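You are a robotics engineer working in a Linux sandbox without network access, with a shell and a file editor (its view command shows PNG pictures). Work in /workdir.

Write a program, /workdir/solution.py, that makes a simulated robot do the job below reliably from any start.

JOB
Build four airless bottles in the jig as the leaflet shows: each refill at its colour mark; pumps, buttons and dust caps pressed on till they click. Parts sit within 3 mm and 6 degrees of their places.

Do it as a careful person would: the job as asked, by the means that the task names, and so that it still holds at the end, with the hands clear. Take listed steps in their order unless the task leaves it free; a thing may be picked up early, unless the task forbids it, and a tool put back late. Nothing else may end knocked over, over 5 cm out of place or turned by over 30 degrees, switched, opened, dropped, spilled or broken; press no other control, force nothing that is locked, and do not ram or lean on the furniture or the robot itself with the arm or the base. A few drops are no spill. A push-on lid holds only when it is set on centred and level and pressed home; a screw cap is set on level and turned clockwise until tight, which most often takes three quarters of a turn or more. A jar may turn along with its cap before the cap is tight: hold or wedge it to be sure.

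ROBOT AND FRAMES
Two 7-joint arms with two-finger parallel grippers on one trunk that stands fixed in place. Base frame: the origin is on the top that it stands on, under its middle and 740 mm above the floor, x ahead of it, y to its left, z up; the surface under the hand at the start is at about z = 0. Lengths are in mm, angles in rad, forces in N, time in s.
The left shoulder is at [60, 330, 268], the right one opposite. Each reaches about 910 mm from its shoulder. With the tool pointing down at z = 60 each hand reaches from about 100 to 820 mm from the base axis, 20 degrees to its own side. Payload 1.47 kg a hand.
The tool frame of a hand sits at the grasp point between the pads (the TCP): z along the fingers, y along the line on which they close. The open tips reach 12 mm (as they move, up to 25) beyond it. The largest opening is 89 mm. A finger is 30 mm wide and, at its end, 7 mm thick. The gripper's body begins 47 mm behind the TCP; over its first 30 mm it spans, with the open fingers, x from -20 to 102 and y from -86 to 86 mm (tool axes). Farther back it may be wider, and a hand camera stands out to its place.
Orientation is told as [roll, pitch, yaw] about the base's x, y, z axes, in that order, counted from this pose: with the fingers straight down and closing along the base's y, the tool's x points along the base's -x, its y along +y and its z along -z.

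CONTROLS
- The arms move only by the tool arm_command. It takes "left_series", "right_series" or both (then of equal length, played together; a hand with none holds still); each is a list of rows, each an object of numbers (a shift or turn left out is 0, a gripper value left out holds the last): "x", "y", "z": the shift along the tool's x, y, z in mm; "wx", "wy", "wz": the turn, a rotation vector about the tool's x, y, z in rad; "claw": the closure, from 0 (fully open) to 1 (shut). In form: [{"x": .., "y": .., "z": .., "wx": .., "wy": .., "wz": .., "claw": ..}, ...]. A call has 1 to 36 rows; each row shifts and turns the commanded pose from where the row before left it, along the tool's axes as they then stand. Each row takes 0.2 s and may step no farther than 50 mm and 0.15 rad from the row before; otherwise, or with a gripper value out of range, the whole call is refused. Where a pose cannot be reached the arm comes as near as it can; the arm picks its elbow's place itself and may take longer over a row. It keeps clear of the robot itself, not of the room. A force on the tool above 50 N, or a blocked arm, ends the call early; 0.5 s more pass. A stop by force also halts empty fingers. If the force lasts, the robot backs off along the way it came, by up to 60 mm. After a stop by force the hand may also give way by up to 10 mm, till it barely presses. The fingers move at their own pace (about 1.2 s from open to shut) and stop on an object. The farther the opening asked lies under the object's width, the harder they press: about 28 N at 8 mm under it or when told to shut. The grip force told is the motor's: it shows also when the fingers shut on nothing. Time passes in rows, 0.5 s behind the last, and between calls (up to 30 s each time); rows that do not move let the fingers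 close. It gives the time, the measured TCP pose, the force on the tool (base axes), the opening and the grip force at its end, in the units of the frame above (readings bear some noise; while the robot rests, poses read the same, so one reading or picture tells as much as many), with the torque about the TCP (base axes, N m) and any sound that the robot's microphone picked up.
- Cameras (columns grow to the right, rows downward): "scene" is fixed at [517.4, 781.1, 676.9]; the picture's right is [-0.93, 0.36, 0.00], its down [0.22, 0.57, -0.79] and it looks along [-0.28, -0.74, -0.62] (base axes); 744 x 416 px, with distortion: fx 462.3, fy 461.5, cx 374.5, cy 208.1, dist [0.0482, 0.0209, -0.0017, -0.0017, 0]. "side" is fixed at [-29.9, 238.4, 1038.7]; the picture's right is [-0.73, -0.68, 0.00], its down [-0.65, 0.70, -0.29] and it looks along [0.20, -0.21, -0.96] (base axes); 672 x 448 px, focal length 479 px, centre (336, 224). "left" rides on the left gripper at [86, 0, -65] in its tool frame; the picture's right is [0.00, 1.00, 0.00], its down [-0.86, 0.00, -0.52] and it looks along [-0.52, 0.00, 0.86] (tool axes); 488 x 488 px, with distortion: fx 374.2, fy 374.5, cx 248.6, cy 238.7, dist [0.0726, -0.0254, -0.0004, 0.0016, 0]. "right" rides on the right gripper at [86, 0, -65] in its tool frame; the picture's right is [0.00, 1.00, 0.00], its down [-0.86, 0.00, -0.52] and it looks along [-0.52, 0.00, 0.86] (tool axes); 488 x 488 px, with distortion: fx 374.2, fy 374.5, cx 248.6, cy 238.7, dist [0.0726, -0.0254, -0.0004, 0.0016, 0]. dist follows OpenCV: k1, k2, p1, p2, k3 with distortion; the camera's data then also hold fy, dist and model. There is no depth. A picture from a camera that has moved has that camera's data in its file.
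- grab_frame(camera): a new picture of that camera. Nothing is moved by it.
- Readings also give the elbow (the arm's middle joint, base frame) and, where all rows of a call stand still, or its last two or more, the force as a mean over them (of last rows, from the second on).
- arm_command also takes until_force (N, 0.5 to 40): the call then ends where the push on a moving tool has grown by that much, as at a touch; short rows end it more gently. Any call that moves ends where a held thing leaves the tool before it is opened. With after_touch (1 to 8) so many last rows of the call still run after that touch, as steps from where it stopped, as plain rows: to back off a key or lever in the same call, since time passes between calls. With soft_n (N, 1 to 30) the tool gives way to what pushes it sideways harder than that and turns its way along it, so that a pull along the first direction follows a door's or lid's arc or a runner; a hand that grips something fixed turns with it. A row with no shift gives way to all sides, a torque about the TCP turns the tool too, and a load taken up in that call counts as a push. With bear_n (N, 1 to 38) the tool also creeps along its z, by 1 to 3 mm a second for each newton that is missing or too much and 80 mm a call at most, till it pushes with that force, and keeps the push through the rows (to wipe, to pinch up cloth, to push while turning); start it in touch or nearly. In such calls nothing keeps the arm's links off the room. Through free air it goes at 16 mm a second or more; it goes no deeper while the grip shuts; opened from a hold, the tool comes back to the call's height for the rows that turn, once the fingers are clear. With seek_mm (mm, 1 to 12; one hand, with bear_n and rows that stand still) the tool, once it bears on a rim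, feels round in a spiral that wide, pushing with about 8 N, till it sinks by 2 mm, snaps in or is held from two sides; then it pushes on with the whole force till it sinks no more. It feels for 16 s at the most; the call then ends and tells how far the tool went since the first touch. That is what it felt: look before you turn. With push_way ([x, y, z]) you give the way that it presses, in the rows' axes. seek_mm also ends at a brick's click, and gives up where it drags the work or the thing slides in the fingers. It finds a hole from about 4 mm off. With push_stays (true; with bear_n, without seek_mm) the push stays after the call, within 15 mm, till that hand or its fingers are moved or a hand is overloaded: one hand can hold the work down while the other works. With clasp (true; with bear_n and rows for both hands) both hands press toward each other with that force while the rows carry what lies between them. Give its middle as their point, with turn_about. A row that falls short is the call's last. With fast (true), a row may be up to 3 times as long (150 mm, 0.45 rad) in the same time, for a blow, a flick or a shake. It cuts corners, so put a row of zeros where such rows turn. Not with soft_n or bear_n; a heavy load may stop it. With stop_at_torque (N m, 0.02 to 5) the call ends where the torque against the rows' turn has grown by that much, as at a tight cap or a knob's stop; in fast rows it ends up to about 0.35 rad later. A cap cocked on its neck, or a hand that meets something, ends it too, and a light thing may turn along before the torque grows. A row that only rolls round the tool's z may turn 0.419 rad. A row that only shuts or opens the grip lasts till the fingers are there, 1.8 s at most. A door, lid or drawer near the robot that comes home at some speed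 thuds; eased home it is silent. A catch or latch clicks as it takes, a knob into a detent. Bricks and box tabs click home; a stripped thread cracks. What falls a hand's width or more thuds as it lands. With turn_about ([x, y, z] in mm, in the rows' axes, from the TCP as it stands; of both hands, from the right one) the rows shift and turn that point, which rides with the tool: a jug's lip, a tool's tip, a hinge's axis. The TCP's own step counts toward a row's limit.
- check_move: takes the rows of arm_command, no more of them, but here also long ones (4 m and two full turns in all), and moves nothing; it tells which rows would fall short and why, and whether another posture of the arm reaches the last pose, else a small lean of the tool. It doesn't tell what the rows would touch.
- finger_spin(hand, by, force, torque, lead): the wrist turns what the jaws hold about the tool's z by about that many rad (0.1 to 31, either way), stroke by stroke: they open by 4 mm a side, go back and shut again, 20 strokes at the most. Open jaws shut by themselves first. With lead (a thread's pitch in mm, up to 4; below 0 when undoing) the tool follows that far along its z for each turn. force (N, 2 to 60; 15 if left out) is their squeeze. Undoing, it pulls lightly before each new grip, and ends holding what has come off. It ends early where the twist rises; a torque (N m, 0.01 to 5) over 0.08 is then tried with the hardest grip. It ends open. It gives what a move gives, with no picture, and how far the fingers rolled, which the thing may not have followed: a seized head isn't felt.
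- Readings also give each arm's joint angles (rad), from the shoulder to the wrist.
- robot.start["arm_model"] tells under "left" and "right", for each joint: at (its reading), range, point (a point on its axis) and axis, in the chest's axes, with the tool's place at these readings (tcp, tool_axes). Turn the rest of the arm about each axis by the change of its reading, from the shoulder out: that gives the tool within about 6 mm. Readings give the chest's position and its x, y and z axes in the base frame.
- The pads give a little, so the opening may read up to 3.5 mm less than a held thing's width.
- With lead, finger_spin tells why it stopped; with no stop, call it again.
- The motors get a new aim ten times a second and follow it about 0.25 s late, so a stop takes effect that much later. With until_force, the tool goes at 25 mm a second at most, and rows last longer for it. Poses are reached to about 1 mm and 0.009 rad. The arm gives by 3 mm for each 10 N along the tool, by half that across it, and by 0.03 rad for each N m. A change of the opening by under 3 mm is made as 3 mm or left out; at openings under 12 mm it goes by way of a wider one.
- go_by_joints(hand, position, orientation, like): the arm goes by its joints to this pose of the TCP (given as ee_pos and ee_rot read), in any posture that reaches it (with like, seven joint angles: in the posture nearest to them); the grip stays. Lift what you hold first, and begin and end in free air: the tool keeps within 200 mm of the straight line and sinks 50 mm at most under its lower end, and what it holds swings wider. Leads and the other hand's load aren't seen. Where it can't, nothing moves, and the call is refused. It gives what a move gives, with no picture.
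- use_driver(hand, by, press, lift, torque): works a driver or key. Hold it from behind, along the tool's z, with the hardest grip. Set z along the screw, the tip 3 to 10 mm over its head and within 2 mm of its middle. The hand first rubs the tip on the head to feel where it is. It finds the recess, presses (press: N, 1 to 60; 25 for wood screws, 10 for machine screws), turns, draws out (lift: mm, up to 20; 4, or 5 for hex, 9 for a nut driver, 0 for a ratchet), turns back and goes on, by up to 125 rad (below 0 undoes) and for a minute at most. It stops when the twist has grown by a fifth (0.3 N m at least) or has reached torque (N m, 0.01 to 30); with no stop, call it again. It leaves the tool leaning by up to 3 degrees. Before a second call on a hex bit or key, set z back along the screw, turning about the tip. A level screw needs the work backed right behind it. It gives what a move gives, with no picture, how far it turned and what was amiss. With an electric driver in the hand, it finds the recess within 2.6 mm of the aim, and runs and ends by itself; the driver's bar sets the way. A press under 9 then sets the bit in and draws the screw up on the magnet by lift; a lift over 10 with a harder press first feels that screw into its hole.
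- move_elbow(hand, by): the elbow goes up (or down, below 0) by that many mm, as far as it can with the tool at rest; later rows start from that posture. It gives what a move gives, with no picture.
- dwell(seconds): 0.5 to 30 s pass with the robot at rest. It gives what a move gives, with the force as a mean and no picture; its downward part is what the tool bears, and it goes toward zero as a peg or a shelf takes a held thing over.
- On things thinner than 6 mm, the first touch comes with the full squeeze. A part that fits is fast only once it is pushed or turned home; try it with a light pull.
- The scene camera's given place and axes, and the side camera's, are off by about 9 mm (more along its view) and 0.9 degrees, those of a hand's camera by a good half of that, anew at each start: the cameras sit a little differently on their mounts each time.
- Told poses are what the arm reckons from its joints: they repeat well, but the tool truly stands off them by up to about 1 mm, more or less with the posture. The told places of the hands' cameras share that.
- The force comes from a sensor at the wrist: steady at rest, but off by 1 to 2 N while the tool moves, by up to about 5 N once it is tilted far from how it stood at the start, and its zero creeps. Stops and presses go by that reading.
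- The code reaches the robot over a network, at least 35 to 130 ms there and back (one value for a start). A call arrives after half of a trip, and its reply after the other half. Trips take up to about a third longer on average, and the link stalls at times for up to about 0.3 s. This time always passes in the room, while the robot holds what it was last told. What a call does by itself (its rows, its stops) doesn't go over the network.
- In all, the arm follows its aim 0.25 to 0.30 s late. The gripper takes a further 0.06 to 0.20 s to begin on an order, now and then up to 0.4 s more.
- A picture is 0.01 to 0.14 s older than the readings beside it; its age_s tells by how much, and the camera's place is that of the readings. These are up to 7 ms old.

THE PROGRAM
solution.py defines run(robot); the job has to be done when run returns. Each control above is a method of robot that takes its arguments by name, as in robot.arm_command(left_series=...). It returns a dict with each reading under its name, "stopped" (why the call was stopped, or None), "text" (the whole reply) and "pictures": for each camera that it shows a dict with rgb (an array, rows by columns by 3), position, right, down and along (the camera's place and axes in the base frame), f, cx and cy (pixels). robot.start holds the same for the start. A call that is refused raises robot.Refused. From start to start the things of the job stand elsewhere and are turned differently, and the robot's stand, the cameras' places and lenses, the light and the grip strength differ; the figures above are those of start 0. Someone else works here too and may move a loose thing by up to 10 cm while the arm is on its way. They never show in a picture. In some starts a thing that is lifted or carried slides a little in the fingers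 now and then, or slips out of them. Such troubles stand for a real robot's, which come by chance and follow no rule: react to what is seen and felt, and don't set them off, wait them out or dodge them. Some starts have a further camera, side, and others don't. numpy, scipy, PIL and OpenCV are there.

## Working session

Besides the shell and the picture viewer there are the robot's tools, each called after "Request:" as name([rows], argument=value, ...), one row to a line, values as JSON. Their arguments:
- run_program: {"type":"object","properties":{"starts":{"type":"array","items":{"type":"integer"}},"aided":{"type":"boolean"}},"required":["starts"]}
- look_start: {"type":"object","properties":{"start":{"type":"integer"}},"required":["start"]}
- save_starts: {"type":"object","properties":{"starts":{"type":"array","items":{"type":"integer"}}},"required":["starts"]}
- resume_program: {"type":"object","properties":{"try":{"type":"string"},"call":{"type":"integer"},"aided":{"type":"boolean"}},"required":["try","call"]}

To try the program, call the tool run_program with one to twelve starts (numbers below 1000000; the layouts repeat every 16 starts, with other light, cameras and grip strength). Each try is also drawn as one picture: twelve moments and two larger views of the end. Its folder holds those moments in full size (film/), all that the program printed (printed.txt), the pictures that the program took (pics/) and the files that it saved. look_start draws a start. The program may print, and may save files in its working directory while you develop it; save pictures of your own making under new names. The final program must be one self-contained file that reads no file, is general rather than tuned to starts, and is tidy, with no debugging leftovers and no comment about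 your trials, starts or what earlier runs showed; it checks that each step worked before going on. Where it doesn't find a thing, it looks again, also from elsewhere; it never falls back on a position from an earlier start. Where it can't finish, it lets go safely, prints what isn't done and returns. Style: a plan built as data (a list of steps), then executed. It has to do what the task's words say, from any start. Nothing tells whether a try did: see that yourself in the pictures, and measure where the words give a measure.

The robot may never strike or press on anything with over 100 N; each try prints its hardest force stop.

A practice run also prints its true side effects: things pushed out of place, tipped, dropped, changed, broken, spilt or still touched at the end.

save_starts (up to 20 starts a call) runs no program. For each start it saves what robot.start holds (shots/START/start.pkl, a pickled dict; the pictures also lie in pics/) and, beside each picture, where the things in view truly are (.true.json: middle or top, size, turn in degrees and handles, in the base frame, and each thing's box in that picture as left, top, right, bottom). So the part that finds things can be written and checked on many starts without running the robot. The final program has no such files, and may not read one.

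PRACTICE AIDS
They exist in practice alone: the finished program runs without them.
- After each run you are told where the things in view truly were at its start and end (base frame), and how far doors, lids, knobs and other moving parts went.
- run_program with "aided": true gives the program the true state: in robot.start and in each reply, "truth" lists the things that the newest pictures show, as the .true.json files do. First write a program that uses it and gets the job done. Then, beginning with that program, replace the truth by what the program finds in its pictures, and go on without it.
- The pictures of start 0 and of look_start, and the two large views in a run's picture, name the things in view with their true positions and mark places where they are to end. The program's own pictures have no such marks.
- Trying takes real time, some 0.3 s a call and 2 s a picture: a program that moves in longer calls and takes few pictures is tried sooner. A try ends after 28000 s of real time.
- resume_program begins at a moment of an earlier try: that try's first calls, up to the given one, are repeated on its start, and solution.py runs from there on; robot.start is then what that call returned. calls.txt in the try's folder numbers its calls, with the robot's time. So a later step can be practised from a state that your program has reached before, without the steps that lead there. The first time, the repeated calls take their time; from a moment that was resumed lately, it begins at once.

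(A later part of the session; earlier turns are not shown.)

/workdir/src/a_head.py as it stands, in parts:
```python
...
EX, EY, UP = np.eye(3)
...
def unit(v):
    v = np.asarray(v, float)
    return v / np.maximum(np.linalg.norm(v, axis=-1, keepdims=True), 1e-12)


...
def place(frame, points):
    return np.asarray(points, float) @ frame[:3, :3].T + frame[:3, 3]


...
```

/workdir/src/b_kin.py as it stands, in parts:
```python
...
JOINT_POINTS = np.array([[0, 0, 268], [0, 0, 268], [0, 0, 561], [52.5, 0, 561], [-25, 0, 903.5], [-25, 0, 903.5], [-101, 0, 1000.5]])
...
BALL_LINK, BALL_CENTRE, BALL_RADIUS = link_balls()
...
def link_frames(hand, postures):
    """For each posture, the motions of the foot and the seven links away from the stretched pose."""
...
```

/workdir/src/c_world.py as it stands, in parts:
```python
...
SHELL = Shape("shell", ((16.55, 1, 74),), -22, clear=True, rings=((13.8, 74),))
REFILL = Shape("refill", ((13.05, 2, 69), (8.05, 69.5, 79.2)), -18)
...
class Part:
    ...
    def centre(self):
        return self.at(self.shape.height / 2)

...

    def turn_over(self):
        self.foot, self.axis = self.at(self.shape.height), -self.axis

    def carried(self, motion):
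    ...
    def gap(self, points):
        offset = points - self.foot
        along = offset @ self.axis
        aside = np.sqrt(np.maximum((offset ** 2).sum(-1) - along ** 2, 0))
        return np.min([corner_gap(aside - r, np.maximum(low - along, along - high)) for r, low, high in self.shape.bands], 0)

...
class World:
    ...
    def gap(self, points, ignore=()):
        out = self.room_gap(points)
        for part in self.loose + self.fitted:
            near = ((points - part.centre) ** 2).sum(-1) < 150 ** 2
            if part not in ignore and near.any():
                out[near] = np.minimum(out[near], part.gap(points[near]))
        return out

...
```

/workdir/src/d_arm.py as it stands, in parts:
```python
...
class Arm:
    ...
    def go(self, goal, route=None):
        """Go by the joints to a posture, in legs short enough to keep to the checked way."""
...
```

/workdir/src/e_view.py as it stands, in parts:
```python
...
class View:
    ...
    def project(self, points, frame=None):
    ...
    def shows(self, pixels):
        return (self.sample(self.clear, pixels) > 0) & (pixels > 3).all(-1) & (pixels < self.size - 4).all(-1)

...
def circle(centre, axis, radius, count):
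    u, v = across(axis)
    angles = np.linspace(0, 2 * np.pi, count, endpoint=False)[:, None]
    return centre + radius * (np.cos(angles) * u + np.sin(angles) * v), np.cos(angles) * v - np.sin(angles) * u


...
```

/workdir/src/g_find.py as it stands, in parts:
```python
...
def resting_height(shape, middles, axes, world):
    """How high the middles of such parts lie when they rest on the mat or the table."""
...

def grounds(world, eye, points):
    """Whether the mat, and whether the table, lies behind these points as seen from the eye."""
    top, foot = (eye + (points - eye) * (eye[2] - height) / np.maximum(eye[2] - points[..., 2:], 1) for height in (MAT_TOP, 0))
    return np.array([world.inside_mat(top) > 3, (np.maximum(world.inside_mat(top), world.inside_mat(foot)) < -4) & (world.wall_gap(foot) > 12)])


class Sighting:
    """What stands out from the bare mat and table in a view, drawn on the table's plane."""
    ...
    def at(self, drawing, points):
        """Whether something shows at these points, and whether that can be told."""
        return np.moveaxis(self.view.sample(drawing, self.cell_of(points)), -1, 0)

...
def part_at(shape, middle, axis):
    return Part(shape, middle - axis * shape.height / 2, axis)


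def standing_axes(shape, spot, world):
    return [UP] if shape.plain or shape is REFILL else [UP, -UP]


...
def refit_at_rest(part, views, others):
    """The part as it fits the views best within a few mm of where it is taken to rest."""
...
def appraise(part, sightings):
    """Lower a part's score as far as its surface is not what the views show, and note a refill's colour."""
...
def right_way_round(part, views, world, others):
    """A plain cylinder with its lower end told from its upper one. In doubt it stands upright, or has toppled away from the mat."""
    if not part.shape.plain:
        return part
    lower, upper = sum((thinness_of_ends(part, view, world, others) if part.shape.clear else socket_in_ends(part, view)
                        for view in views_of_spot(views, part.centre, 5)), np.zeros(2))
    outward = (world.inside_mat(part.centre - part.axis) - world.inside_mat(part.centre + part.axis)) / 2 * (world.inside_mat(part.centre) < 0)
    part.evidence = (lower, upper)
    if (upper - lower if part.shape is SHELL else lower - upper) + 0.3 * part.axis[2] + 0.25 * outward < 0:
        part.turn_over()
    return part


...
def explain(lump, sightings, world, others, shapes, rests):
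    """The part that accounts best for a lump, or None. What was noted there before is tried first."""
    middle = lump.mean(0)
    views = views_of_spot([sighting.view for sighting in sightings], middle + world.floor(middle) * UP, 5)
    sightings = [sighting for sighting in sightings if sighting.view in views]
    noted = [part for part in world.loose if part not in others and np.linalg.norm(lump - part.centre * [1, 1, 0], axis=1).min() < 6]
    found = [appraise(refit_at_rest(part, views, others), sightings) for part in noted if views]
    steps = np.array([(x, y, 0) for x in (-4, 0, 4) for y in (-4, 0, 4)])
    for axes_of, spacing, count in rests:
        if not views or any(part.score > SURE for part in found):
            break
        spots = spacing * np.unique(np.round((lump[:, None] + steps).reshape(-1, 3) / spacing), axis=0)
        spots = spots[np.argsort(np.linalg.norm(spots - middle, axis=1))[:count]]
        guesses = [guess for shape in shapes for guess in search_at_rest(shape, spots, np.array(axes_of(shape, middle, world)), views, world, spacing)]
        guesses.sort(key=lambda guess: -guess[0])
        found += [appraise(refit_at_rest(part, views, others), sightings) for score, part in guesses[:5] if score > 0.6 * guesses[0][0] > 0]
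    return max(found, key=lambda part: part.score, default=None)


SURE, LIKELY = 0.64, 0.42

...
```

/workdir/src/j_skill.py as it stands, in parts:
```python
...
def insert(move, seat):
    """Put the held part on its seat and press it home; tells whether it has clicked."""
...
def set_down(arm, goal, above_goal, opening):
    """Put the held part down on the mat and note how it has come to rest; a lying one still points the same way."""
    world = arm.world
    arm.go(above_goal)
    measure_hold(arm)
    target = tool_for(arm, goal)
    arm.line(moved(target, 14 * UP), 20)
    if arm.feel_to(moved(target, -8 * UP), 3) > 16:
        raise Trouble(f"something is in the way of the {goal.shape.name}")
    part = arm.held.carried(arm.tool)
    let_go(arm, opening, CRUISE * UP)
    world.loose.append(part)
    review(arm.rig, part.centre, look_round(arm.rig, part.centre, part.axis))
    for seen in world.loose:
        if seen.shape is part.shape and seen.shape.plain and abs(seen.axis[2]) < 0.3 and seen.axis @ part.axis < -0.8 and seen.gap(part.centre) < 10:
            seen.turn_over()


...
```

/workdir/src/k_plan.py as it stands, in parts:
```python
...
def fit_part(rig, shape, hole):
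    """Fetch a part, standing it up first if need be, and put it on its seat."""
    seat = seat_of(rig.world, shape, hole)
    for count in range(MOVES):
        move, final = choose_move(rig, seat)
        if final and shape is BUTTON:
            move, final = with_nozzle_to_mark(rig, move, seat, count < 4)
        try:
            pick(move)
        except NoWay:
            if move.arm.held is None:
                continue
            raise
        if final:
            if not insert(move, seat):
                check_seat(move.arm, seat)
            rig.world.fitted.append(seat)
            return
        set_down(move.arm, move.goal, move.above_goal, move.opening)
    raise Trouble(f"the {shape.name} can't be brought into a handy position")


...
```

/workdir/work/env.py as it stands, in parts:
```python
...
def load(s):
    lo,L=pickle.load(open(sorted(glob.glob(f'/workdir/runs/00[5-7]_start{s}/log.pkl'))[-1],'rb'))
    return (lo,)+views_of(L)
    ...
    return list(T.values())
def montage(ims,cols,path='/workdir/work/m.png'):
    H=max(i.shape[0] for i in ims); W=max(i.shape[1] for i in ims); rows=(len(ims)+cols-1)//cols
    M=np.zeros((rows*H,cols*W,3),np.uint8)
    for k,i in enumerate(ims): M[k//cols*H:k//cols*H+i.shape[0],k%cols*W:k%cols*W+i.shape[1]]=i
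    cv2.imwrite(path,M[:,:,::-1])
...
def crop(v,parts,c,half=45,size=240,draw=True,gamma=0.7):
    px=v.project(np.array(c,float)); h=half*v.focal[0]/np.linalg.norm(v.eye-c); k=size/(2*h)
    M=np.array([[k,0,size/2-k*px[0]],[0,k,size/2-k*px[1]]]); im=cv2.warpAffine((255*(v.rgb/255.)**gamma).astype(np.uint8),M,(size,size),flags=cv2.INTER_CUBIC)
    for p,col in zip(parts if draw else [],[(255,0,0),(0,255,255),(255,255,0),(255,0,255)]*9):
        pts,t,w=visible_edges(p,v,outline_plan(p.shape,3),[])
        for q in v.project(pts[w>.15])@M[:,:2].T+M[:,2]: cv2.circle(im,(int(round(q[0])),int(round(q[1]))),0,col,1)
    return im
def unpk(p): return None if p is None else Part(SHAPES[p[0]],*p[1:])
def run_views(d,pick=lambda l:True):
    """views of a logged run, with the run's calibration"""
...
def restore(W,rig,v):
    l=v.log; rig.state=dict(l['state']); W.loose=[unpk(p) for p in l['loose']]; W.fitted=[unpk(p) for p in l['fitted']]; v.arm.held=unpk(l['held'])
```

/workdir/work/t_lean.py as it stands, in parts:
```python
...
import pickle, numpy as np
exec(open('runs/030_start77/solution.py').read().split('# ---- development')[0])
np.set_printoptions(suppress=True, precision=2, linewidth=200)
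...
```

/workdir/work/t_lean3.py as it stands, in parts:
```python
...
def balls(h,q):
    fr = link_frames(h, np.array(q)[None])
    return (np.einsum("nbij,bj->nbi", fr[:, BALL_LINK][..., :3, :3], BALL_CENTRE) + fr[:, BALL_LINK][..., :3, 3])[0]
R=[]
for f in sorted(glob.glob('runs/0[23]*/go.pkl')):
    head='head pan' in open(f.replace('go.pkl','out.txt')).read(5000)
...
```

```bash
cd /workdir && cat > work/t_lean4.py <<'EOF'
import sys; sys.path.insert(0,'work')
from env import *
def balls(h,q):
    fr = link_frames(h, np.array(q)[None])
    return (np.einsum("nbij,bj->nbi", fr[:, BALL_LINK][..., :3, :3], BALL_CENTRE) + fr[:, BALL_LINK][..., :3, 3])[0]
R=[]
for f in sorted(glob.glob('runs/0[23]*/go.pkl')):
    head=json.load(open(f.replace('go.pkl','pics/000_scene.json')))['position']
    for n,h,like,got in pickle.load(open(f,'rb')):
        a,b=balls(h,like),balls(h,got)
        R.append((np.linalg.norm(a-b,axis=1).max(),f[5:-7],n,h[0],abs(head[1])<50,np.array(like),(np.linalg.norm(a-head,axis=1)-BALL_RADIUS).min().round(),(np.linalg.norm(b-head,axis=1)-BALL_RADIUS).min().round(),np.array(got)))
for q in ([-0.42,-0.97,0.25,1.97,0.45,1.6],[-0.27,-1.07,0.48,1.95,-0.24,1.99],[-0.33,-0.96,0.18,1.66,0.27,2.11]):
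    print(q)
    for r in sorted(R,key=lambda r:abs(r[5][:4]-q[:4]).sum())[:5]: print('  ',round(r[0]),*r[1:8])
print('nearest to head')
for r in sorted([r for r in R if r[4]],key=lambda r:r[6])[:12]: print('  ',round(r[0]),*r[1:8])
for r in R:
    if r[1]=='030_start77' and r[2] in (75,76,77,78,199,200,201,202): print(r[2],r[3],r[5],r[8])
EOF
python3 work/t_lean4.py | cut -c1-200; sed -n '76,78p;200,202p;1248,1249p' runs/030_start77/calls.txt
```

```text
[-0.42, -0.97, 0.25, 1.97, 0.45, 1.6]
   116 030_start77 201 r True [-0.42 -0.97  0.25  1.97  0.45  1.6  -2.06] 251.0 304.0
   87 030_start77 77 r True [-0.27 -1.07  0.48  1.95 -0.24  1.99 -2.81] 192.0 194.0
   5 030_start47 302 r False [-0.42 -0.83  0.51  2.08 -0.06  1.84  2.56] 835.0 833.0
   1 030_start77 970 r True [-0.28 -0.55  0.23  1.98  0.07  1.38 -0.98] 313.0 312.0
   6 030_start39 42 r True [-0.36 -0.53  0.37  1.99  0.23  1.67  1.04] 285.0 288.0
[-0.27, -1.07, 0.48, 1.95, -0.24, 1.99]
   87 030_start77 77 r True [-0.27 -1.07  0.48  1.95 -0.24  1.99 -2.81] 192.0 194.0
   116 030_start77 201 r True [-0.42 -0.97  0.25  1.97  0.45  1.6  -2.06] 251.0 304.0
   5 030_start47 302 r False [-0.42 -0.83  0.51  2.08 -0.06  1.84  2.56] 835.0 833.0
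   10 029_start45 425 r False [-0.14 -0.7   0.56  2.03 -0.55  1.55 -2.45] 901.0 900.0
   3 030_start47 868 r False [-0.31 -0.5   0.4   1.98  0.17  1.63  1.48] 888.0 889.0
[-0.33, -0.96, 0.18, 1.66, 0.27, 2.11]
   116 030_start77 201 r True [-0.42 -0.97  0.25  1.97  0.45  1.6  -2.06] 251.0 304.0
   11 030_start77 1250 r True [-0.15 -0.75  0.19  1.79  0.22  1.93 -2.  ] 289.0 295.0
   1 030_start77 958 r True [-0.21 -0.7   0.34  1.72 -0.13  1.67 -1.45] 260.0 259.0
   6 029_start29 259 r False [-0.25 -0.57  0.22  1.87  0.07  1.73 -1.75] 1089.0 1091.0
   9 029_start35 4 r True [-0.24 -0.62  0.09  1.87  0.06  1.89 -2.24] 314.0 321.0
nearest to head
   87 030_start77 77 r True [-0.27 -1.07  0.48  1.95 -0.24  1.99 -2.81] 192.0 194.0
   1 030_start39 89 r True [-0.85 -0.72  0.38  1.86  0.27  1.95  2.68] 234.0 234.0
   1 030_start39 254 r True [-0.85 -0.72  0.38  1.86  0.27  1.95  2.68] 234.0 234.0
   1 030_start39 696 r True [-0.85 -0.72  0.38  1.86  0.27  1.95  2.68] 234.0 235.0
   1 030_start39 3 r True [-0.85 -0.72  0.38  1.86  0.27  1.95  2.68] 235.0 234.0
   10 030_start77 104 r True [-0.52 -0.7   0.57  1.81 -0.36  0.83 -2.3 ] 238.0 243.0
   5 030_start77 3 r True [ 0.26 -0.46  0.43  1.59 -0.16  1.64 -2.59] 244.0 244.0
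   4 030_start77 24 l True [ 1.38 -0.25  0.18  2.27 -0.23  1.59  2.64] 250.0 248.0
   116 030_start77 201 r True [-0.42 -0.97  0.25  1.97  0.45  1.6  -2.06] 251.0 304.0
   5 029_start35 23 l True [ 1.26 -0.33  0.33  2.35 -0.37  1.39  2.2 ] 260.0 259.0
   1 030_start77 958 r True [-0.21 -0.7   0.34  1.72 -0.13  1.67 -1.45] 260.0 259.0
   13 030_start77 807 r True [-0.31 -0.91  1.21  2.46 -0.27  1.43 -0.27] 262.0 262.0
75 r [ 0.43 -0.2   0.36  2.43  0.56  1.42 -1.11] [ 0.42 -0.2   0.36  2.43  0.56  1.42 -1.11]
76 r [ 0.08 -0.64  0.42  2.19  0.16  1.7  -1.96] [ 0.09 -0.64  0.41  2.19  0.16  1.7  -1.95]
77 r [-0.27 -1.07  0.48  1.95 -0.24  1.99 -2.81] [ 0.06 -0.93  0.45  1.93 -0.36  2.07 -2.56]
78 r [-0.11 -0.88  0.11  2.69  0.33  1.82 -2.68] [-0.07 -0.88  0.08  2.7   0.31  1.8  -2.65]
199 r [0.07 0.04 0.6  2.13 0.37 1.3  0.09] [0.2  0.03 0.46 2.13 0.38 1.3  0.08]
200 r [-0.11 -0.47  0.36  2.05  0.42  1.45 -0.99] [-0.14 -0.47  0.38  2.05  0.42  1.46 -1.  ]
201 r [-0.42 -0.97  0.25  1.97  0.45  1.6  -2.06] [ 0.09 -0.9   0.13  2.    0.14  1.49 -1.76]
202 r [-0.02 -0.62 -0.02  1.88 -0.01  1.88 -2.65] [-0.   -0.62 -0.04  1.88 -0.02  1.88 -2.65]
76 98.7 s go_by_joints
77 100.3 s go_by_joints
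78 102.0 s go_by_joints
200 316.8 s go_by_joints
201 318.5 s go_by_joints
202 320.3 s go_by_joints
1248 1952.5 s go_by_joints
1249 1955.2 s go_by_joints
```

```bash
cd /workdir
cat > work/t_lean5.py <<'EOF'
import sys; sys.path.insert(0,'work')
from env import *
def balls(h,q):
    fr = link_frames(h, np.array(q)[None])
    return (np.einsum("nbij,bj->nbi", fr[:, BALL_LINK][..., :3, :3], BALL_CENTRE) + fr[:, BALL_LINK][..., :3, 3])[0], place(fr[0,5],JOINT_POINTS[4]), place(fr[0,3],JOINT_POINTS[3])
im=np.full((500,1350,3),255,np.uint8)
R=[]
for f in sorted(glob.glob('runs/0[23]*/go.pkl')):
    head=abs(json.load(open(f.replace('go.pkl','pics/000_scene.json')))['position'][1])<50
    for n,h,like,got in pickle.load(open(f,'rb')):
        (a,w,e),(b,_,_)=balls('right',like),balls('right',got)
        R.append((np.linalg.norm(a-b,axis=1).max(),head,w,e,like))
q=[-0.33,-0.96,0.18,1.66,0.27,2.11,-1.35]; R.append((200,True,*balls('right',q)[1:],q))
for d,head,w,e,q in sorted(R,key=lambda r:r[0]):
    col=(255,0,0) if d>50 else (255,150,0) if d>15 else (0,0,255) if head else (0,160,0)
    for k,(u,v) in enumerate(((w[0]/1.5+50,480-(w[2]-200)/1.5),(w[0]/1.5+50,250+(w[1]+300)/1.5*-1+100),(200+q[1]*120,480-(q[3]-.5)*160))):
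        cv2.circle(im,(int(u)+450*k,int(v)),4 if d>50 else 1,col,-1)
    if d>50: print(w.round(),e.round())
cv2.imwrite('work/m.png',im[:,:,::-1])
EOF
python3 work/t_lean5.py
```

```text
[  70. -140.  693.] [-160. -245.  449.]
[ 123. -250.  718.] [-130. -231.  475.]
[  34. -245.  786.] [-136. -253.  478.]
```

View /workdir/work/m.png

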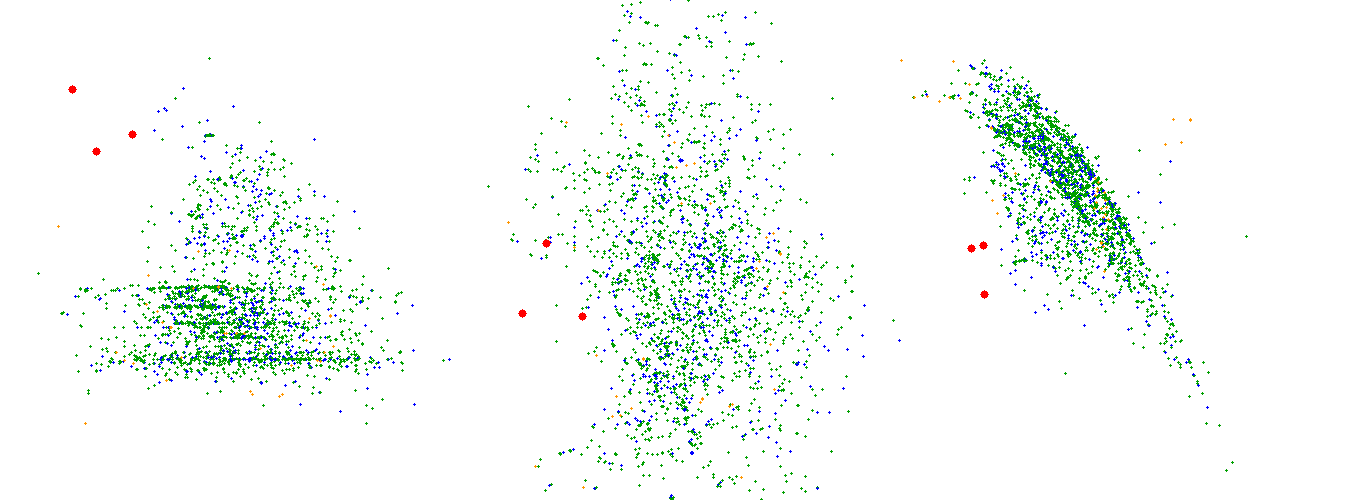

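```bash
cd /workdir && cat > work/v_ref.py <<'EOF'
import sys; sys.path.insert(0,'work')
from env import *
W,rig,V=run_views('030_start36',lambda l: 286<=l['n']<=313 or 332<=l['n']<=344)
ims=[]
for v in V:
    p=part_at(REFILL,np.array([266.3,416.9,23.]),unit([-.84,.54,0])) if v.n<320 else part_at(REFILL,np.array([309.9,493.1,59.5]),UP)
    if v.shows(v.project(p.centre[None])).all(): ims.append(crop(v,[p],p.centre,60,260)); print(v.n,v.log['stack'][-4:])
montage(ims,5)
EOF
python3 work/v_ref.py; grep -n "def is_coloured" -A12 src/*.py | cut -d- -f3- ; grep -n "def fit_edges" -A32 src/e_view.py | cut -d- -f2-; cat src/i_grip.py
```

```text
292 ['look_round', 'views_round', 'look', 'view']
295 ['look_round', 'views_round', 'look', 'view']
297 ['look_round', 'views_round', 'look', 'view']
311 ['pick', 'grasp', 'confirm', 'view']
313 ['pick', 'grasp', 'confirm', 'view']
339 ['look_round', 'views_round', 'look', 'view']
342 ['look_round', 'views_round', 'look', 'view']
344 ['look_round', 'views_round', 'look', 'view']
src/e_view.py:9:def is_coloured(tones, colour):
    least = np.array(COLOURS[colour])
    along = tones[..., 1:] @ unit(least)
    return (along > np.linalg.norm(least)) & (along > 0.9 * np.linalg.norm(tones[..., 1:], axis=-1))


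def opponents(image):
    """Brightness, green against red and green against blue, a little smoothed."""
    return np.dstack([cv2.GaussianBlur(image @ np.full(3, 1 / 3, np.float32), (0, 0), 0.7), cv2.GaussianBlur(image[..., [1, 1]] - image[..., [0, 2]], (0, 0), 1.1)])


def layer(compute):
    """An image derived from a view's picture, kept for the latest few views only."""
145:def fit_edges(views, outline, guess, spread, reaches, camera=None, start=None):
    """Fit a model's edges to the pictures and return its parameters.

    outline(view, parameters) gives points on the edges, their tangents and their weights, always as many;
    spread tells how far each parameter may lie from the guess; reaches are the search widths, round by
    round, in mm; camera(view, parameters), if given, is the camera's pose; start, if given, is a better first guess.
    """
    guess, spread = np.array(guess, float), np.array(spread, float)
    values, free = np.array(guess if start is None else start), np.flatnonzero(spread)
    for reach in reaches:
        matrix, vector = np.diag(spread[free] ** -2.0), (guess - values)[free] / spread[free] ** 2
        for view in views:
            frame = camera(view, values) if camera else view.frame
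            points, tangents, weights = outline(view, values)
            pixels, normals = normals_of(view, points, tangents, frame)
            use = (weights > 0) & view.shows(pixels)
            if use.sum() < 6:
                continue
            width = max(1.5, reach * view.focal[0] / np.linalg.norm(points[use].mean(0) - frame[:3, 3]))
            offsets, strength = view.edges(pixels[use], normals[use], width)
            slopes = np.zeros((use.sum(), len(free)))
            for column, i in enumerate(free):
                nudged = values + 1e-3 * np.eye(len(values))[i]
                shifted = view.project(outline(view, nudged)[0][use], camera(view, nudged) if camera else frame)
                slopes[:, column] = ((shifted - pixels[use]) * normals[use]).sum(1) / 1e-3
            trust = weights[use] * strength / (1 + (offsets / (0.45 * width)) ** 2) ** 2
            matrix, vector = matrix + slopes.T @ (trust[:, None] * slopes), vector + slopes.T @ (trust * offsets)
        values[free] += np.linalg.solve(matrix, vector)
    return values


def edge_match(views, outline, values):
    """The share of a model's edges that the pictures bear out."""


# ------------------------------------------------------------------------------- choosing the grip

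PAD_HALF_WIDTH, PAD_LENGTH = 15.0, 39.0
GRIP_FROM = {SHELL: 52, REFILL: 59, PUMP: 4, BUTTON: 4.5, CAP: 14}      # the fingers stay above this height of a part
FREE_FALL = {REFILL: 13.0}      # a refill is let go this far above its seat, where the fingers meet the shell
ROLLS = np.array([pose(turn(roll * UP)) for roll in np.linspace(0, 2 * np.pi, 24, endpoint=False)])


@dataclass
class Move:
    """How a part gets to a goal: the tool's place in the part's frame, the way up from there, and the postures above both ends."""
    arm: Arm
    part: Part
    goal: Part
    opening: float
    at_pick: np.ndarray
    lift: np.ndarray
    above_pick: np.ndarray
    above_goal: np.ndarray


def bearing(shape, grip):
    """The length along which the pads touch a part with the tool at this place in its frame."""
    x, _, z = place(inverse(grip), np.arange(0.5, shape.bands[0][2])[:, None] * UP).T
    tip = tip_reach(2 * shape.radius)
    return ((abs(x) < PAD_HALF_WIDTH) & (z < tip) & (z > tip - PAD_LENGTH)).sum()


def grips(shape, pitches, anywhere):
    """Places of the tool in a part's frame at these pitches from its axis, the better ones first."""
    top, tip, found = shape.bands[0][2], tip_reach(2 * shape.radius), []
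    lows = {GRIP_FROM[shape], max(top / 2 - 12, 2), 2} if anywhere else {GRIP_FROM[shape]}
    for (rank, pitch), low, depth, aside in itertools.product(enumerate(pitches), lows, (10, 5, 2), (0, 8, -8)):
        if abs(pitch) > 0.7 and aside or abs(pitch) < 0.1 and depth < 10:
            continue
        height = low + depth * abs(math.cos(pitch)) + PAD_HALF_WIDTH * abs(math.sin(pitch)) - aside * math.sin(pitch)
        axes = tool_axes(0, pitch)
        grip = pose(axes, (height if abs(pitch) < 1.6 else top - height) * UP - (tip - depth) * axes[:, 2] + aside * axes[:, 0])
        if bearing(shape, grip) >= 6:
            found.append((rank + 25 / bearing(shape, grip) + 1.5 / depth + 0.3 * abs(aside), grip))
    return [grip for _, grip in sorted(found, key=lambda option: option[0])]


def corner_grips(shape):
    """Places of the tool in a part's frame at which only a corner of each pad reaches past its axis, the better ones first."""
    top, tip, found = shape.bands[0][2], tip_reach(2 * shape.radius), []
    for pitch, overlap, height in itertools.product(np.arange(-2.7, 2.8, 0.2), (9, 6, 3.5), np.linspace(2, top - 2, 2 + int(top // 10))):
        axes = tool_axes(0, pitch)
        corner = axes @ (math.copysign(PAD_HALF_WIDTH, math.sin(2 * pitch)), 0, tip)
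        grip = pose(axes, height * UP - math.copysign(overlap, pitch) * EX - corner)
        if abs(pitch) > 0.4 and bearing(shape, grip) >= 7:
            found.append((25 / bearing(shape, grip) + 6 / overlap + 0.5 * (pitch < 0), grip))
    return [grip for _, grip in sorted(found, key=lambda option: option[0])]


def lengthwise_grips(shape):
    """Places of the tool in a part's frame from which the fingers close on its two ends."""
    axes = [np.column_stack([-side * EY, side * UP, -EX]) for side in (1, -1)]
    return [pose(axis, shape.height / 2 * UP + (tip_reach(shape.height) - depth) * EX) for depth in (7, 4, 1) for axis in axes]


def ways_up(rig, part):
    """The shifts that lift the part clear of all else without scraping: straight up, then slanting ones."""
    rise = CRUISE + 10 - min(part.foot[2], part.at(part.shape.height)[2]) + part.shape.radius * (not part.upright)
    rims = np.vstack([circle(part.at(height), part.axis, radius, 12)[0] for radius, low, high in part.shape.bands for height in (low, (low + high) / 2, high)])
    ways = [rise * (UP + slant * turn(yaw * UP) @ EX) for slant in (0.4, 0.8) for yaw in np.arange(8) * np.pi / 4]
    gaps = [rig.world.gap(rims + np.linspace(0, 1, 25)[:, None, None] ** 2 * way, [part]) for way in ways]
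    return [rise * UP] + [way for way, gap in zip(ways, gaps) if (gap > np.minimum(gap[0] - 1, 4)).all()]


def approaches(arm, frames, load, ways=(CRUISE * UP,), near=None):
    """The best few of these tool poses that the arm can come to in a straight line, each as (index, cost, shift, posture at its start)."""
    room, options = arm.world.room_for(frames, load), []
    costs = 6 / (2 + np.clip(room, 0, 12)) + frames[:, 2, 2]
    for i in sorted(np.flatnonzero(room > 0), key=lambda i: costs[i] + 0.3 * arm.random.uniform())[:40]:
        outward = unit(UP - frames[i, :3, 2]) + 0.3 * unit((frames[i, :3, 3] - place(MIRROR[arm.hand], FOOT)) * [1, 1, 0])
        if found := arm.approach(frames[i], [ways[0], *sorted(ways[1:], key=lambda way: angle(way, outward))[:3]], load, near):
            options.append((i, costs[i] + found[0], *found[1:]))
        if len(options) == 8:
            break
    return sorted(options, key=lambda option: option[1])


def plan_move(rig, part, goals, choices, twists=ROLLS):
    """The best move to one of the goals with the first of these grips that allows one, or None. The grips that fail are struck off."""
    ways = ways_up(rig, part)
    while choices and goals:
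        for spare in rig.care.spares:
            if move := move_with(rig, part, goals, twists, choices[0], spare, ways):
                return move
        del choices[0]
    return None


def move_with(rig, part, goals, twists, grip, spare, ways):
    """The best move with this grip, from any side of the part, that leaves it at a goal with one of these twists about its axis; or None."""
    picks = part.frame @ ROLLS @ grip
    width = part.carried(inverse(picks[0])).width
    opening = min(width + spare, WIDEST)
    load = gripper_balls(opening)
    picks = picks[(rig.world.room_for(picks, gripper_balls(width), [part]) > 0) & (rig.world.room_for(picks, load) > 0)]
    if not len(picks) or rig.world.room_for(np.concatenate([goal.frame @ ROLLS @ grip for goal in goals]), load).max() <= 0:
        return None
    moves = []
    for arm in rig.arms.values():
        change_of_arms = 0.7 * (abs(arm.other.posture - arm.other.rest).max() > 0.1)
        for i, pick_cost, lift, above_pick in approaches(arm, picks, load, ways)[:1 if len(twists) > 1 else None]:
            at_pick = inverse(part.frame) @ picks[i]
            drops = np.concatenate([goal.frame @ twists @ at_pick for goal in goals])
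            for j, drop_cost, _, above_goal in approaches(arm, drops, load, near=above_pick)[:1]:
                moves.append((pick_cost + drop_cost + change_of_arms, Move(arm, part, goals[j // len(twists)], opening, at_pick, lift, above_pick, above_goal)))
    for _, move in sorted(moves, key=lambda option: option[0])[:4]:
        arm, laden = move.arm, np.vstack([gripper_balls(width), part.carried(inverse(part.frame @ move.at_pick)).balls()])
        if arm.route(arm.posture, move.above_pick, arm.load(), 150) and arm.route(move.above_pick, move.above_goal, laden, 150):
            return move
    return None


def open_spots(world, part):
    """A few places on the mat with room all round, the roomiest and handiest first."""
    cells = floor_cells(world, world.mat_low + 45, world.mat_high - 60)[::8, ::8].reshape(-1, 3) + MAT_TOP * UP
    others = [other.gap(cells + 10 * UP) for other in world.loose if other is not part]
    room = np.min(others + [box_gap(cells + 10 * UP, *box) for box in world.boxes()], 0)
    from_foot = np.hypot(cells[:, 0] - FOOT[0], abs(cells[:, 1]) + FOOT[1])
    merit = np.minimum(room, 90) - 0.06 * np.linalg.norm(cells - part.centre, axis=1) - 0.3 * np.maximum(300 - from_foot, 0)
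    spots = []
    for i in np.argsort(-merit):
        if room[i] > part.shape.radius + 25 and len(spots) < 5 and all(np.linalg.norm(cells[i] - spot) > 70 for spot in spots):
            spots.append(cells[i])
    return spots


def resting_places(world, part, tilt, drop=0.0):
    """The part at the open spots, tilted this far from upright to various sides, and raised by drop."""
    axes = [turn(yaw * UP) @ turn(tilt * EY) @ UP for yaw in (YAWS[::2] if tilt else [0])]
    middles = [(spot * [1, 1, 0], axis) for spot in open_spots(world, part) for axis in axes]
    return [part_at(part.shape, middle + (resting_height(part.shape, middle, axis[None, None], world).item() + drop) * UP, axis) for middle, axis in middles]


def plan_seating(rig, part, seat, twists=ROLLS):
    """A move to the seat. A plain cylinder has to stand first, as only then do its ends show for sure."""
    if part.shape.plain and part.axis[2] < 0.7:
        return None
    goal = Part(part.shape, seat.at(FREE_FALL.get(part.shape, 0)), UP)
    return plan_move(rig, part, [goal], grips(part.shape, (0, 0.2, -0.2, 0.4, -0.4, 0.6), False), twists)


def plan_standing_up(rig, part):
    """A move that sets the part down upright, or else so little tilted that it rights itself."""
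    safe_tilt = 0.5 * math.atan2(2 * part.shape.radius, part.shape.height)
    choices = grips(part.shape, (0, 0.4, -0.4, 0.8, 0.95, 0.65, 1.05, -0.7), True)
    return (plan_move(rig, part, resting_places(rig.world, part, 0), choices)
            or plan_move(rig, part, resting_places(rig.world, part, safe_tilt, 2), grips(part.shape, safe_tilt + np.array([0.8, 0.95, 0.6]), True)))


def plan_laying_down(rig, part):
    """A move that lays the part where it can be stood up from."""
    world, loose = rig.world, rig.world.loose
    for drop in (0, 4):
        goals = resting_places(world, part, np.pi / 2, drop)
        choices = grips(part.shape, (1.57, 1.25, 1.9, 2.2, 2.45, 0.9, 1.75, 2.05, -1.25, -1.9, -2.3, -0.9), True) + lengthwise_grips(part.shape)
        choices += corner_grips(part.shape) if rig.care.by_corners else []
        for _ in range(5):
            if not (move := plan_move(rig, part, goals, choices)):
                break
            laid = move.goal.carried(pose(origin=-drop * UP))
            world.loose = [laid if other is part else other for other in loose]
            onward, world.loose = plan_standing_up(rig, laid), loose
            if onward:
                return move
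            goals.remove(move.goal)
    return None


def next_move(rig, parts, seat):
    """The next move that brings one of these parts toward the seat, and whether it ends there."""
    for rig.care in (AMPLE, NARROW, TIGHT):
        for part in parts:
            if move := plan_seating(rig, part, seat):
                return move, True
        for planner, part in itertools.product((plan_standing_up, plan_laying_down), parts):
            if move := planner(rig, part):
                return move, False
    crowding = [other for other in rig.world.loose if other not in parts and min(np.linalg.norm(other.centre - part.centre) for part in parts) < 85]
    for planner, other in itertools.product((plan_standing_up, plan_laying_down), crowding):
        if move := planner(rig, other):
            return move, False
    raise Trouble(f"no {seat.shape.name} can be reached")
```

View /workdir/work/m.png

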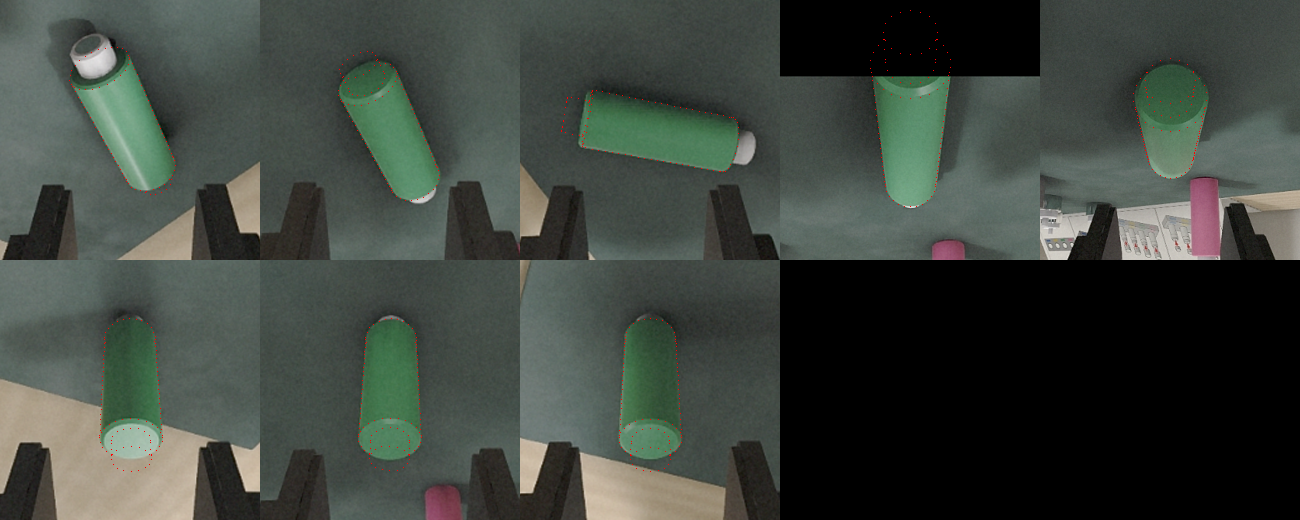

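```bash
cd /workdir && cp -r src snap/src_c6c && python3 - <<'EOF'
import re
def sub(f,a,b):
    s=open(f).read(); assert s.count(a)==1,(f,a,s.count(a)); open(f,'w').write(s.replace(a,b))
sub('src/c_world.py','''    def turn_over(self):
        self.foot, self.axis = self.at(self.shape.height), -self.axis
''','''    def turned_over(self):
        """The part end for end, with its widest band where it is now."""
        _, low, high = self.shape.bands[0]
        return Part(self.shape, self.at(low + high), -self.axis, self.colour, self.score)
''')
sub('src/g_find.py','''    return [UP] if shape.plain or shape is REFILL else [UP, -UP]''','''    return [UP] if shape.plain else [UP, -UP]''')
sub('src/g_find.py','''    part.evidence = (lower, upper)
    if (upper - lower if part.shape is SHELL else lower - upper) + 0.3 * part.axis[2] + 0.25 * outward < 0:
        part.turn_over()
    return part
''','''    evidence = (upper - lower if part.shape is SHELL else lower - upper) + 0.3 * part.axis[2] + 0.25 * outward
    return part if evidence >= 0 else part.turned_over()
''')
sub('src/g_find.py','''    return max(found, key=lambda part: part.score, default=None)


SURE''','''    best = max(found, key=lambda part: part.score, default=None)
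    if best and not best.shape.plain and rests_on_floor(best.turned_over(), world):
        return max(best, appraise(refit_at_rest(best.turned_over(), views, others), sightings), key=lambda part: part.score)
    return best


SURE''')
sub('src/g_find.py','''def grounds(world, eye, points):''','''def rests_on_floor(part, world):
    return abs(part.centre[2] - resting_height(part.shape, part.centre * [1, 1, 0], part.axis[None, None], world).item()) < 6


def grounds(world, eye, points):''')
sub('src/j_skill.py','''    for seen in world.loose:
        if seen.shape is part.shape and seen.shape.plain and abs(seen.axis[2]) < 0.3 and seen.axis @ part.axis < -0.8 and seen.gap(part.centre) < 10:
            seen.turn_over()
''','''    for i, seen in enumerate(world.loose):
        if seen.shape is part.shape and seen.shape.plain and abs(seen.axis[2]) < 0.3 and seen.axis @ part.axis < -0.8 and seen.gap(part.centre) < 10:
            world.loose[i] = seen.turned_over()
''')
EOF
grep -n "turn_over\|evidence" src/*.py work/z_*.py | cut -c1-140
cat > work/t_flip.py <<'EOF'
import sys; sys.path.insert(0,'work')
from env import *
# score of both ways round for every non-upright or reviewed refill / pump in logged look_round view sets
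for d in sys.argv[1:]:
    for run in sorted(glob.glob(f'/workdir/runs/{d}*')):
        if not glob.glob(run+'/log.pkl'): continue
        L=pickle.load(open(run+'/log.pkl','rb'))[0]
        groups=[]; 
        for i,l in enumerate(L):
            if 'look_round' in l['stack']:
                if groups and groups[-1][-1]==i-1 and len(groups[-1])<3: groups[-1].append(i)
                else: groups.append([i])
        for g in groups:
            if g[-1]+1>=len(L): continue
            ns={L[i]['n'] for i in g}
            eyes=[(np.array(L[i]['cam']['position'])+210*np.array(L[i]['cam']['along'])) for i in g]; spot=np.mean(eyes,0)
            parts=[unpk(p) for p in L[g[-1]+1]['loose']]; near=[p for p in parts if not p.shape.plain and np.linalg.norm(p.centre-spot)<25]
            if not near: continue
            W,rig,V=run_views(run,lambda l:l['n'] in ns); restore(W,rig,V[0]); p=near[0]; others=[q for q in parts if q is not p]+W.fitted
            S=[Sighting(v,W) for v in V]
            a,b=(appraise(refit_at_rest(q,V,others),S) for q in (p,p.turned_over()))
            print(run[-11:],min(ns),p.shape.name,p.colour,p.centre.round(),p.axis.round(1),'%.2f %.2f'%(a.score,b.score),rests_on_floor(p.turned_over(),W),'<<<' if b.score>a.score-.05 else '')
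EOF
(python3 work/t_flip.py 030 > work/o1.txt 2>&1 &) ; python3 work/t_flip.py 029 026 > work/o2.txt 2>&1; sleep 20; cat work/o1.txt work/o2.txt | grep -v "pump None.*False" | cut -c1-120
```

```text
src/g_find.py:272:    evidence = (upper - lower if part.shape is SHELL else lower - upper) + 0.3 * part.axis[2] + 0.25 * outward
src/g_find.py:273:    return part if evidence >= 0 else part.turned_over()
work/z_dev.py:11:    if isinstance(x, Part): return f"{x.shape.name}{x.centre.round(1)}{'' if x.axis[2] > .9999 else x.axis.round(3)}{x.colo
030_start36 292 refill green [266. 417.  23.] [-0.8  0.5  0. ] 0.70 0.82 True <<<
030_start36 339 refill green [310. 493.  59.] [-0.  0.  1.] 0.70 0.89 True <<<
030_start36 476 refill green [309. 493.  50.] [0. 0. 1.] 0.51 0.60 False <<<
030_start36 631 refill green [411. 266.  53.] [-0.  0.  1.] 0.54 0.62 True <<<
030_start36 693 refill green [411. 267.  50.] [0. 0. 1.] 0.54 0.61 False <<<
030_start37 108 refill yellow [554. 358.  13.] [ 1. -0.  0.] 0.59 0.58 True <<<
030_start37 243 refill yellow [443. 461.  23.] [-0.5  0.9  0. ] 0.82 0.73 True 
030_start37 267 refill yellow [313. 460.  51.] [0. 0. 1.] 0.65 0.64 False <<<
030_start77 96 refill green [ 99. 413.  13.] [-1.  -0.1  0. ] 0.71 0.60 True 
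030_start77 320 refill green [280. 543.  23.] [-1. -0.  0.] 0.74 0.68 True 
030_start77 345 refill green [392. 543.  49.] [-0.  0.  1.] 0.87 0.80 False 
029_start29 96 refill green [ 99. 414.  13.] [-1.  -0.1  0. ] 0.72 0.64 True 
029_start29 340 refill green [278. 545.  24.] [-1. -0. -0.] 0.68 0.62 True 
029_start29 365 refill green [391. 545.  51.] [-0.  0.  1.] 0.75 0.72 False <<<
029_start33 589 pump None [ 512. -274.   26.] [ 1. -0.  0.] 0.22 0.08 True 
029_start34 94 refill green [164. 262.  40.] [0. 0. 1.] 0.70 0.60 False 
029_start45 97 refill green [ 98. 412.  13.] [-1.  -0.1  0. ] 0.67 0.55 True 
029_start45 270 refill green [280. 543.  23.] [-1.  0.  0.] 0.77 0.71 True 
029_start45 295 refill green [278. 542.  50.] [ 0. -0.  1.] 0.79 0.72 False 
029_start61 91 refill green [ 99. 412.  13.] [-1.  -0.1  0. ] 0.65 0.53 True 
029_start61 274 refill green [198. 543.  23.] [-1.  0.  0.] 0.72 0.64 True 
029_start61 298 refill green [392. 543.  50.] [0. 0. 1.] 0.79 0.72 False 
026_start22 91 refill yellow [569. 164.  13.] [ 1. -0.  0.] 0.62 0.61 True <<<
026_start22 222 refill yellow [424.  54.  23.] [-0.5 -0.9 -0. ] 0.76 0.69 True 
026_start22 249 refill yellow [360. 182.  50.] [0. 0. 1.] 0.81 0.74 False 
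026_start22 458 pump None [476. 170.  26.] [0.8 0.6 0. ] 0.75 0.25 True 
026_start22 531 pump None [475. 170.  26.] [0.8 0.6 0. ] 0.77 0.33 True 
026_start29 92 refill green [ 98. 413.  13.] [-1.  -0.1  0. ] 0.73 0.67 True 
```

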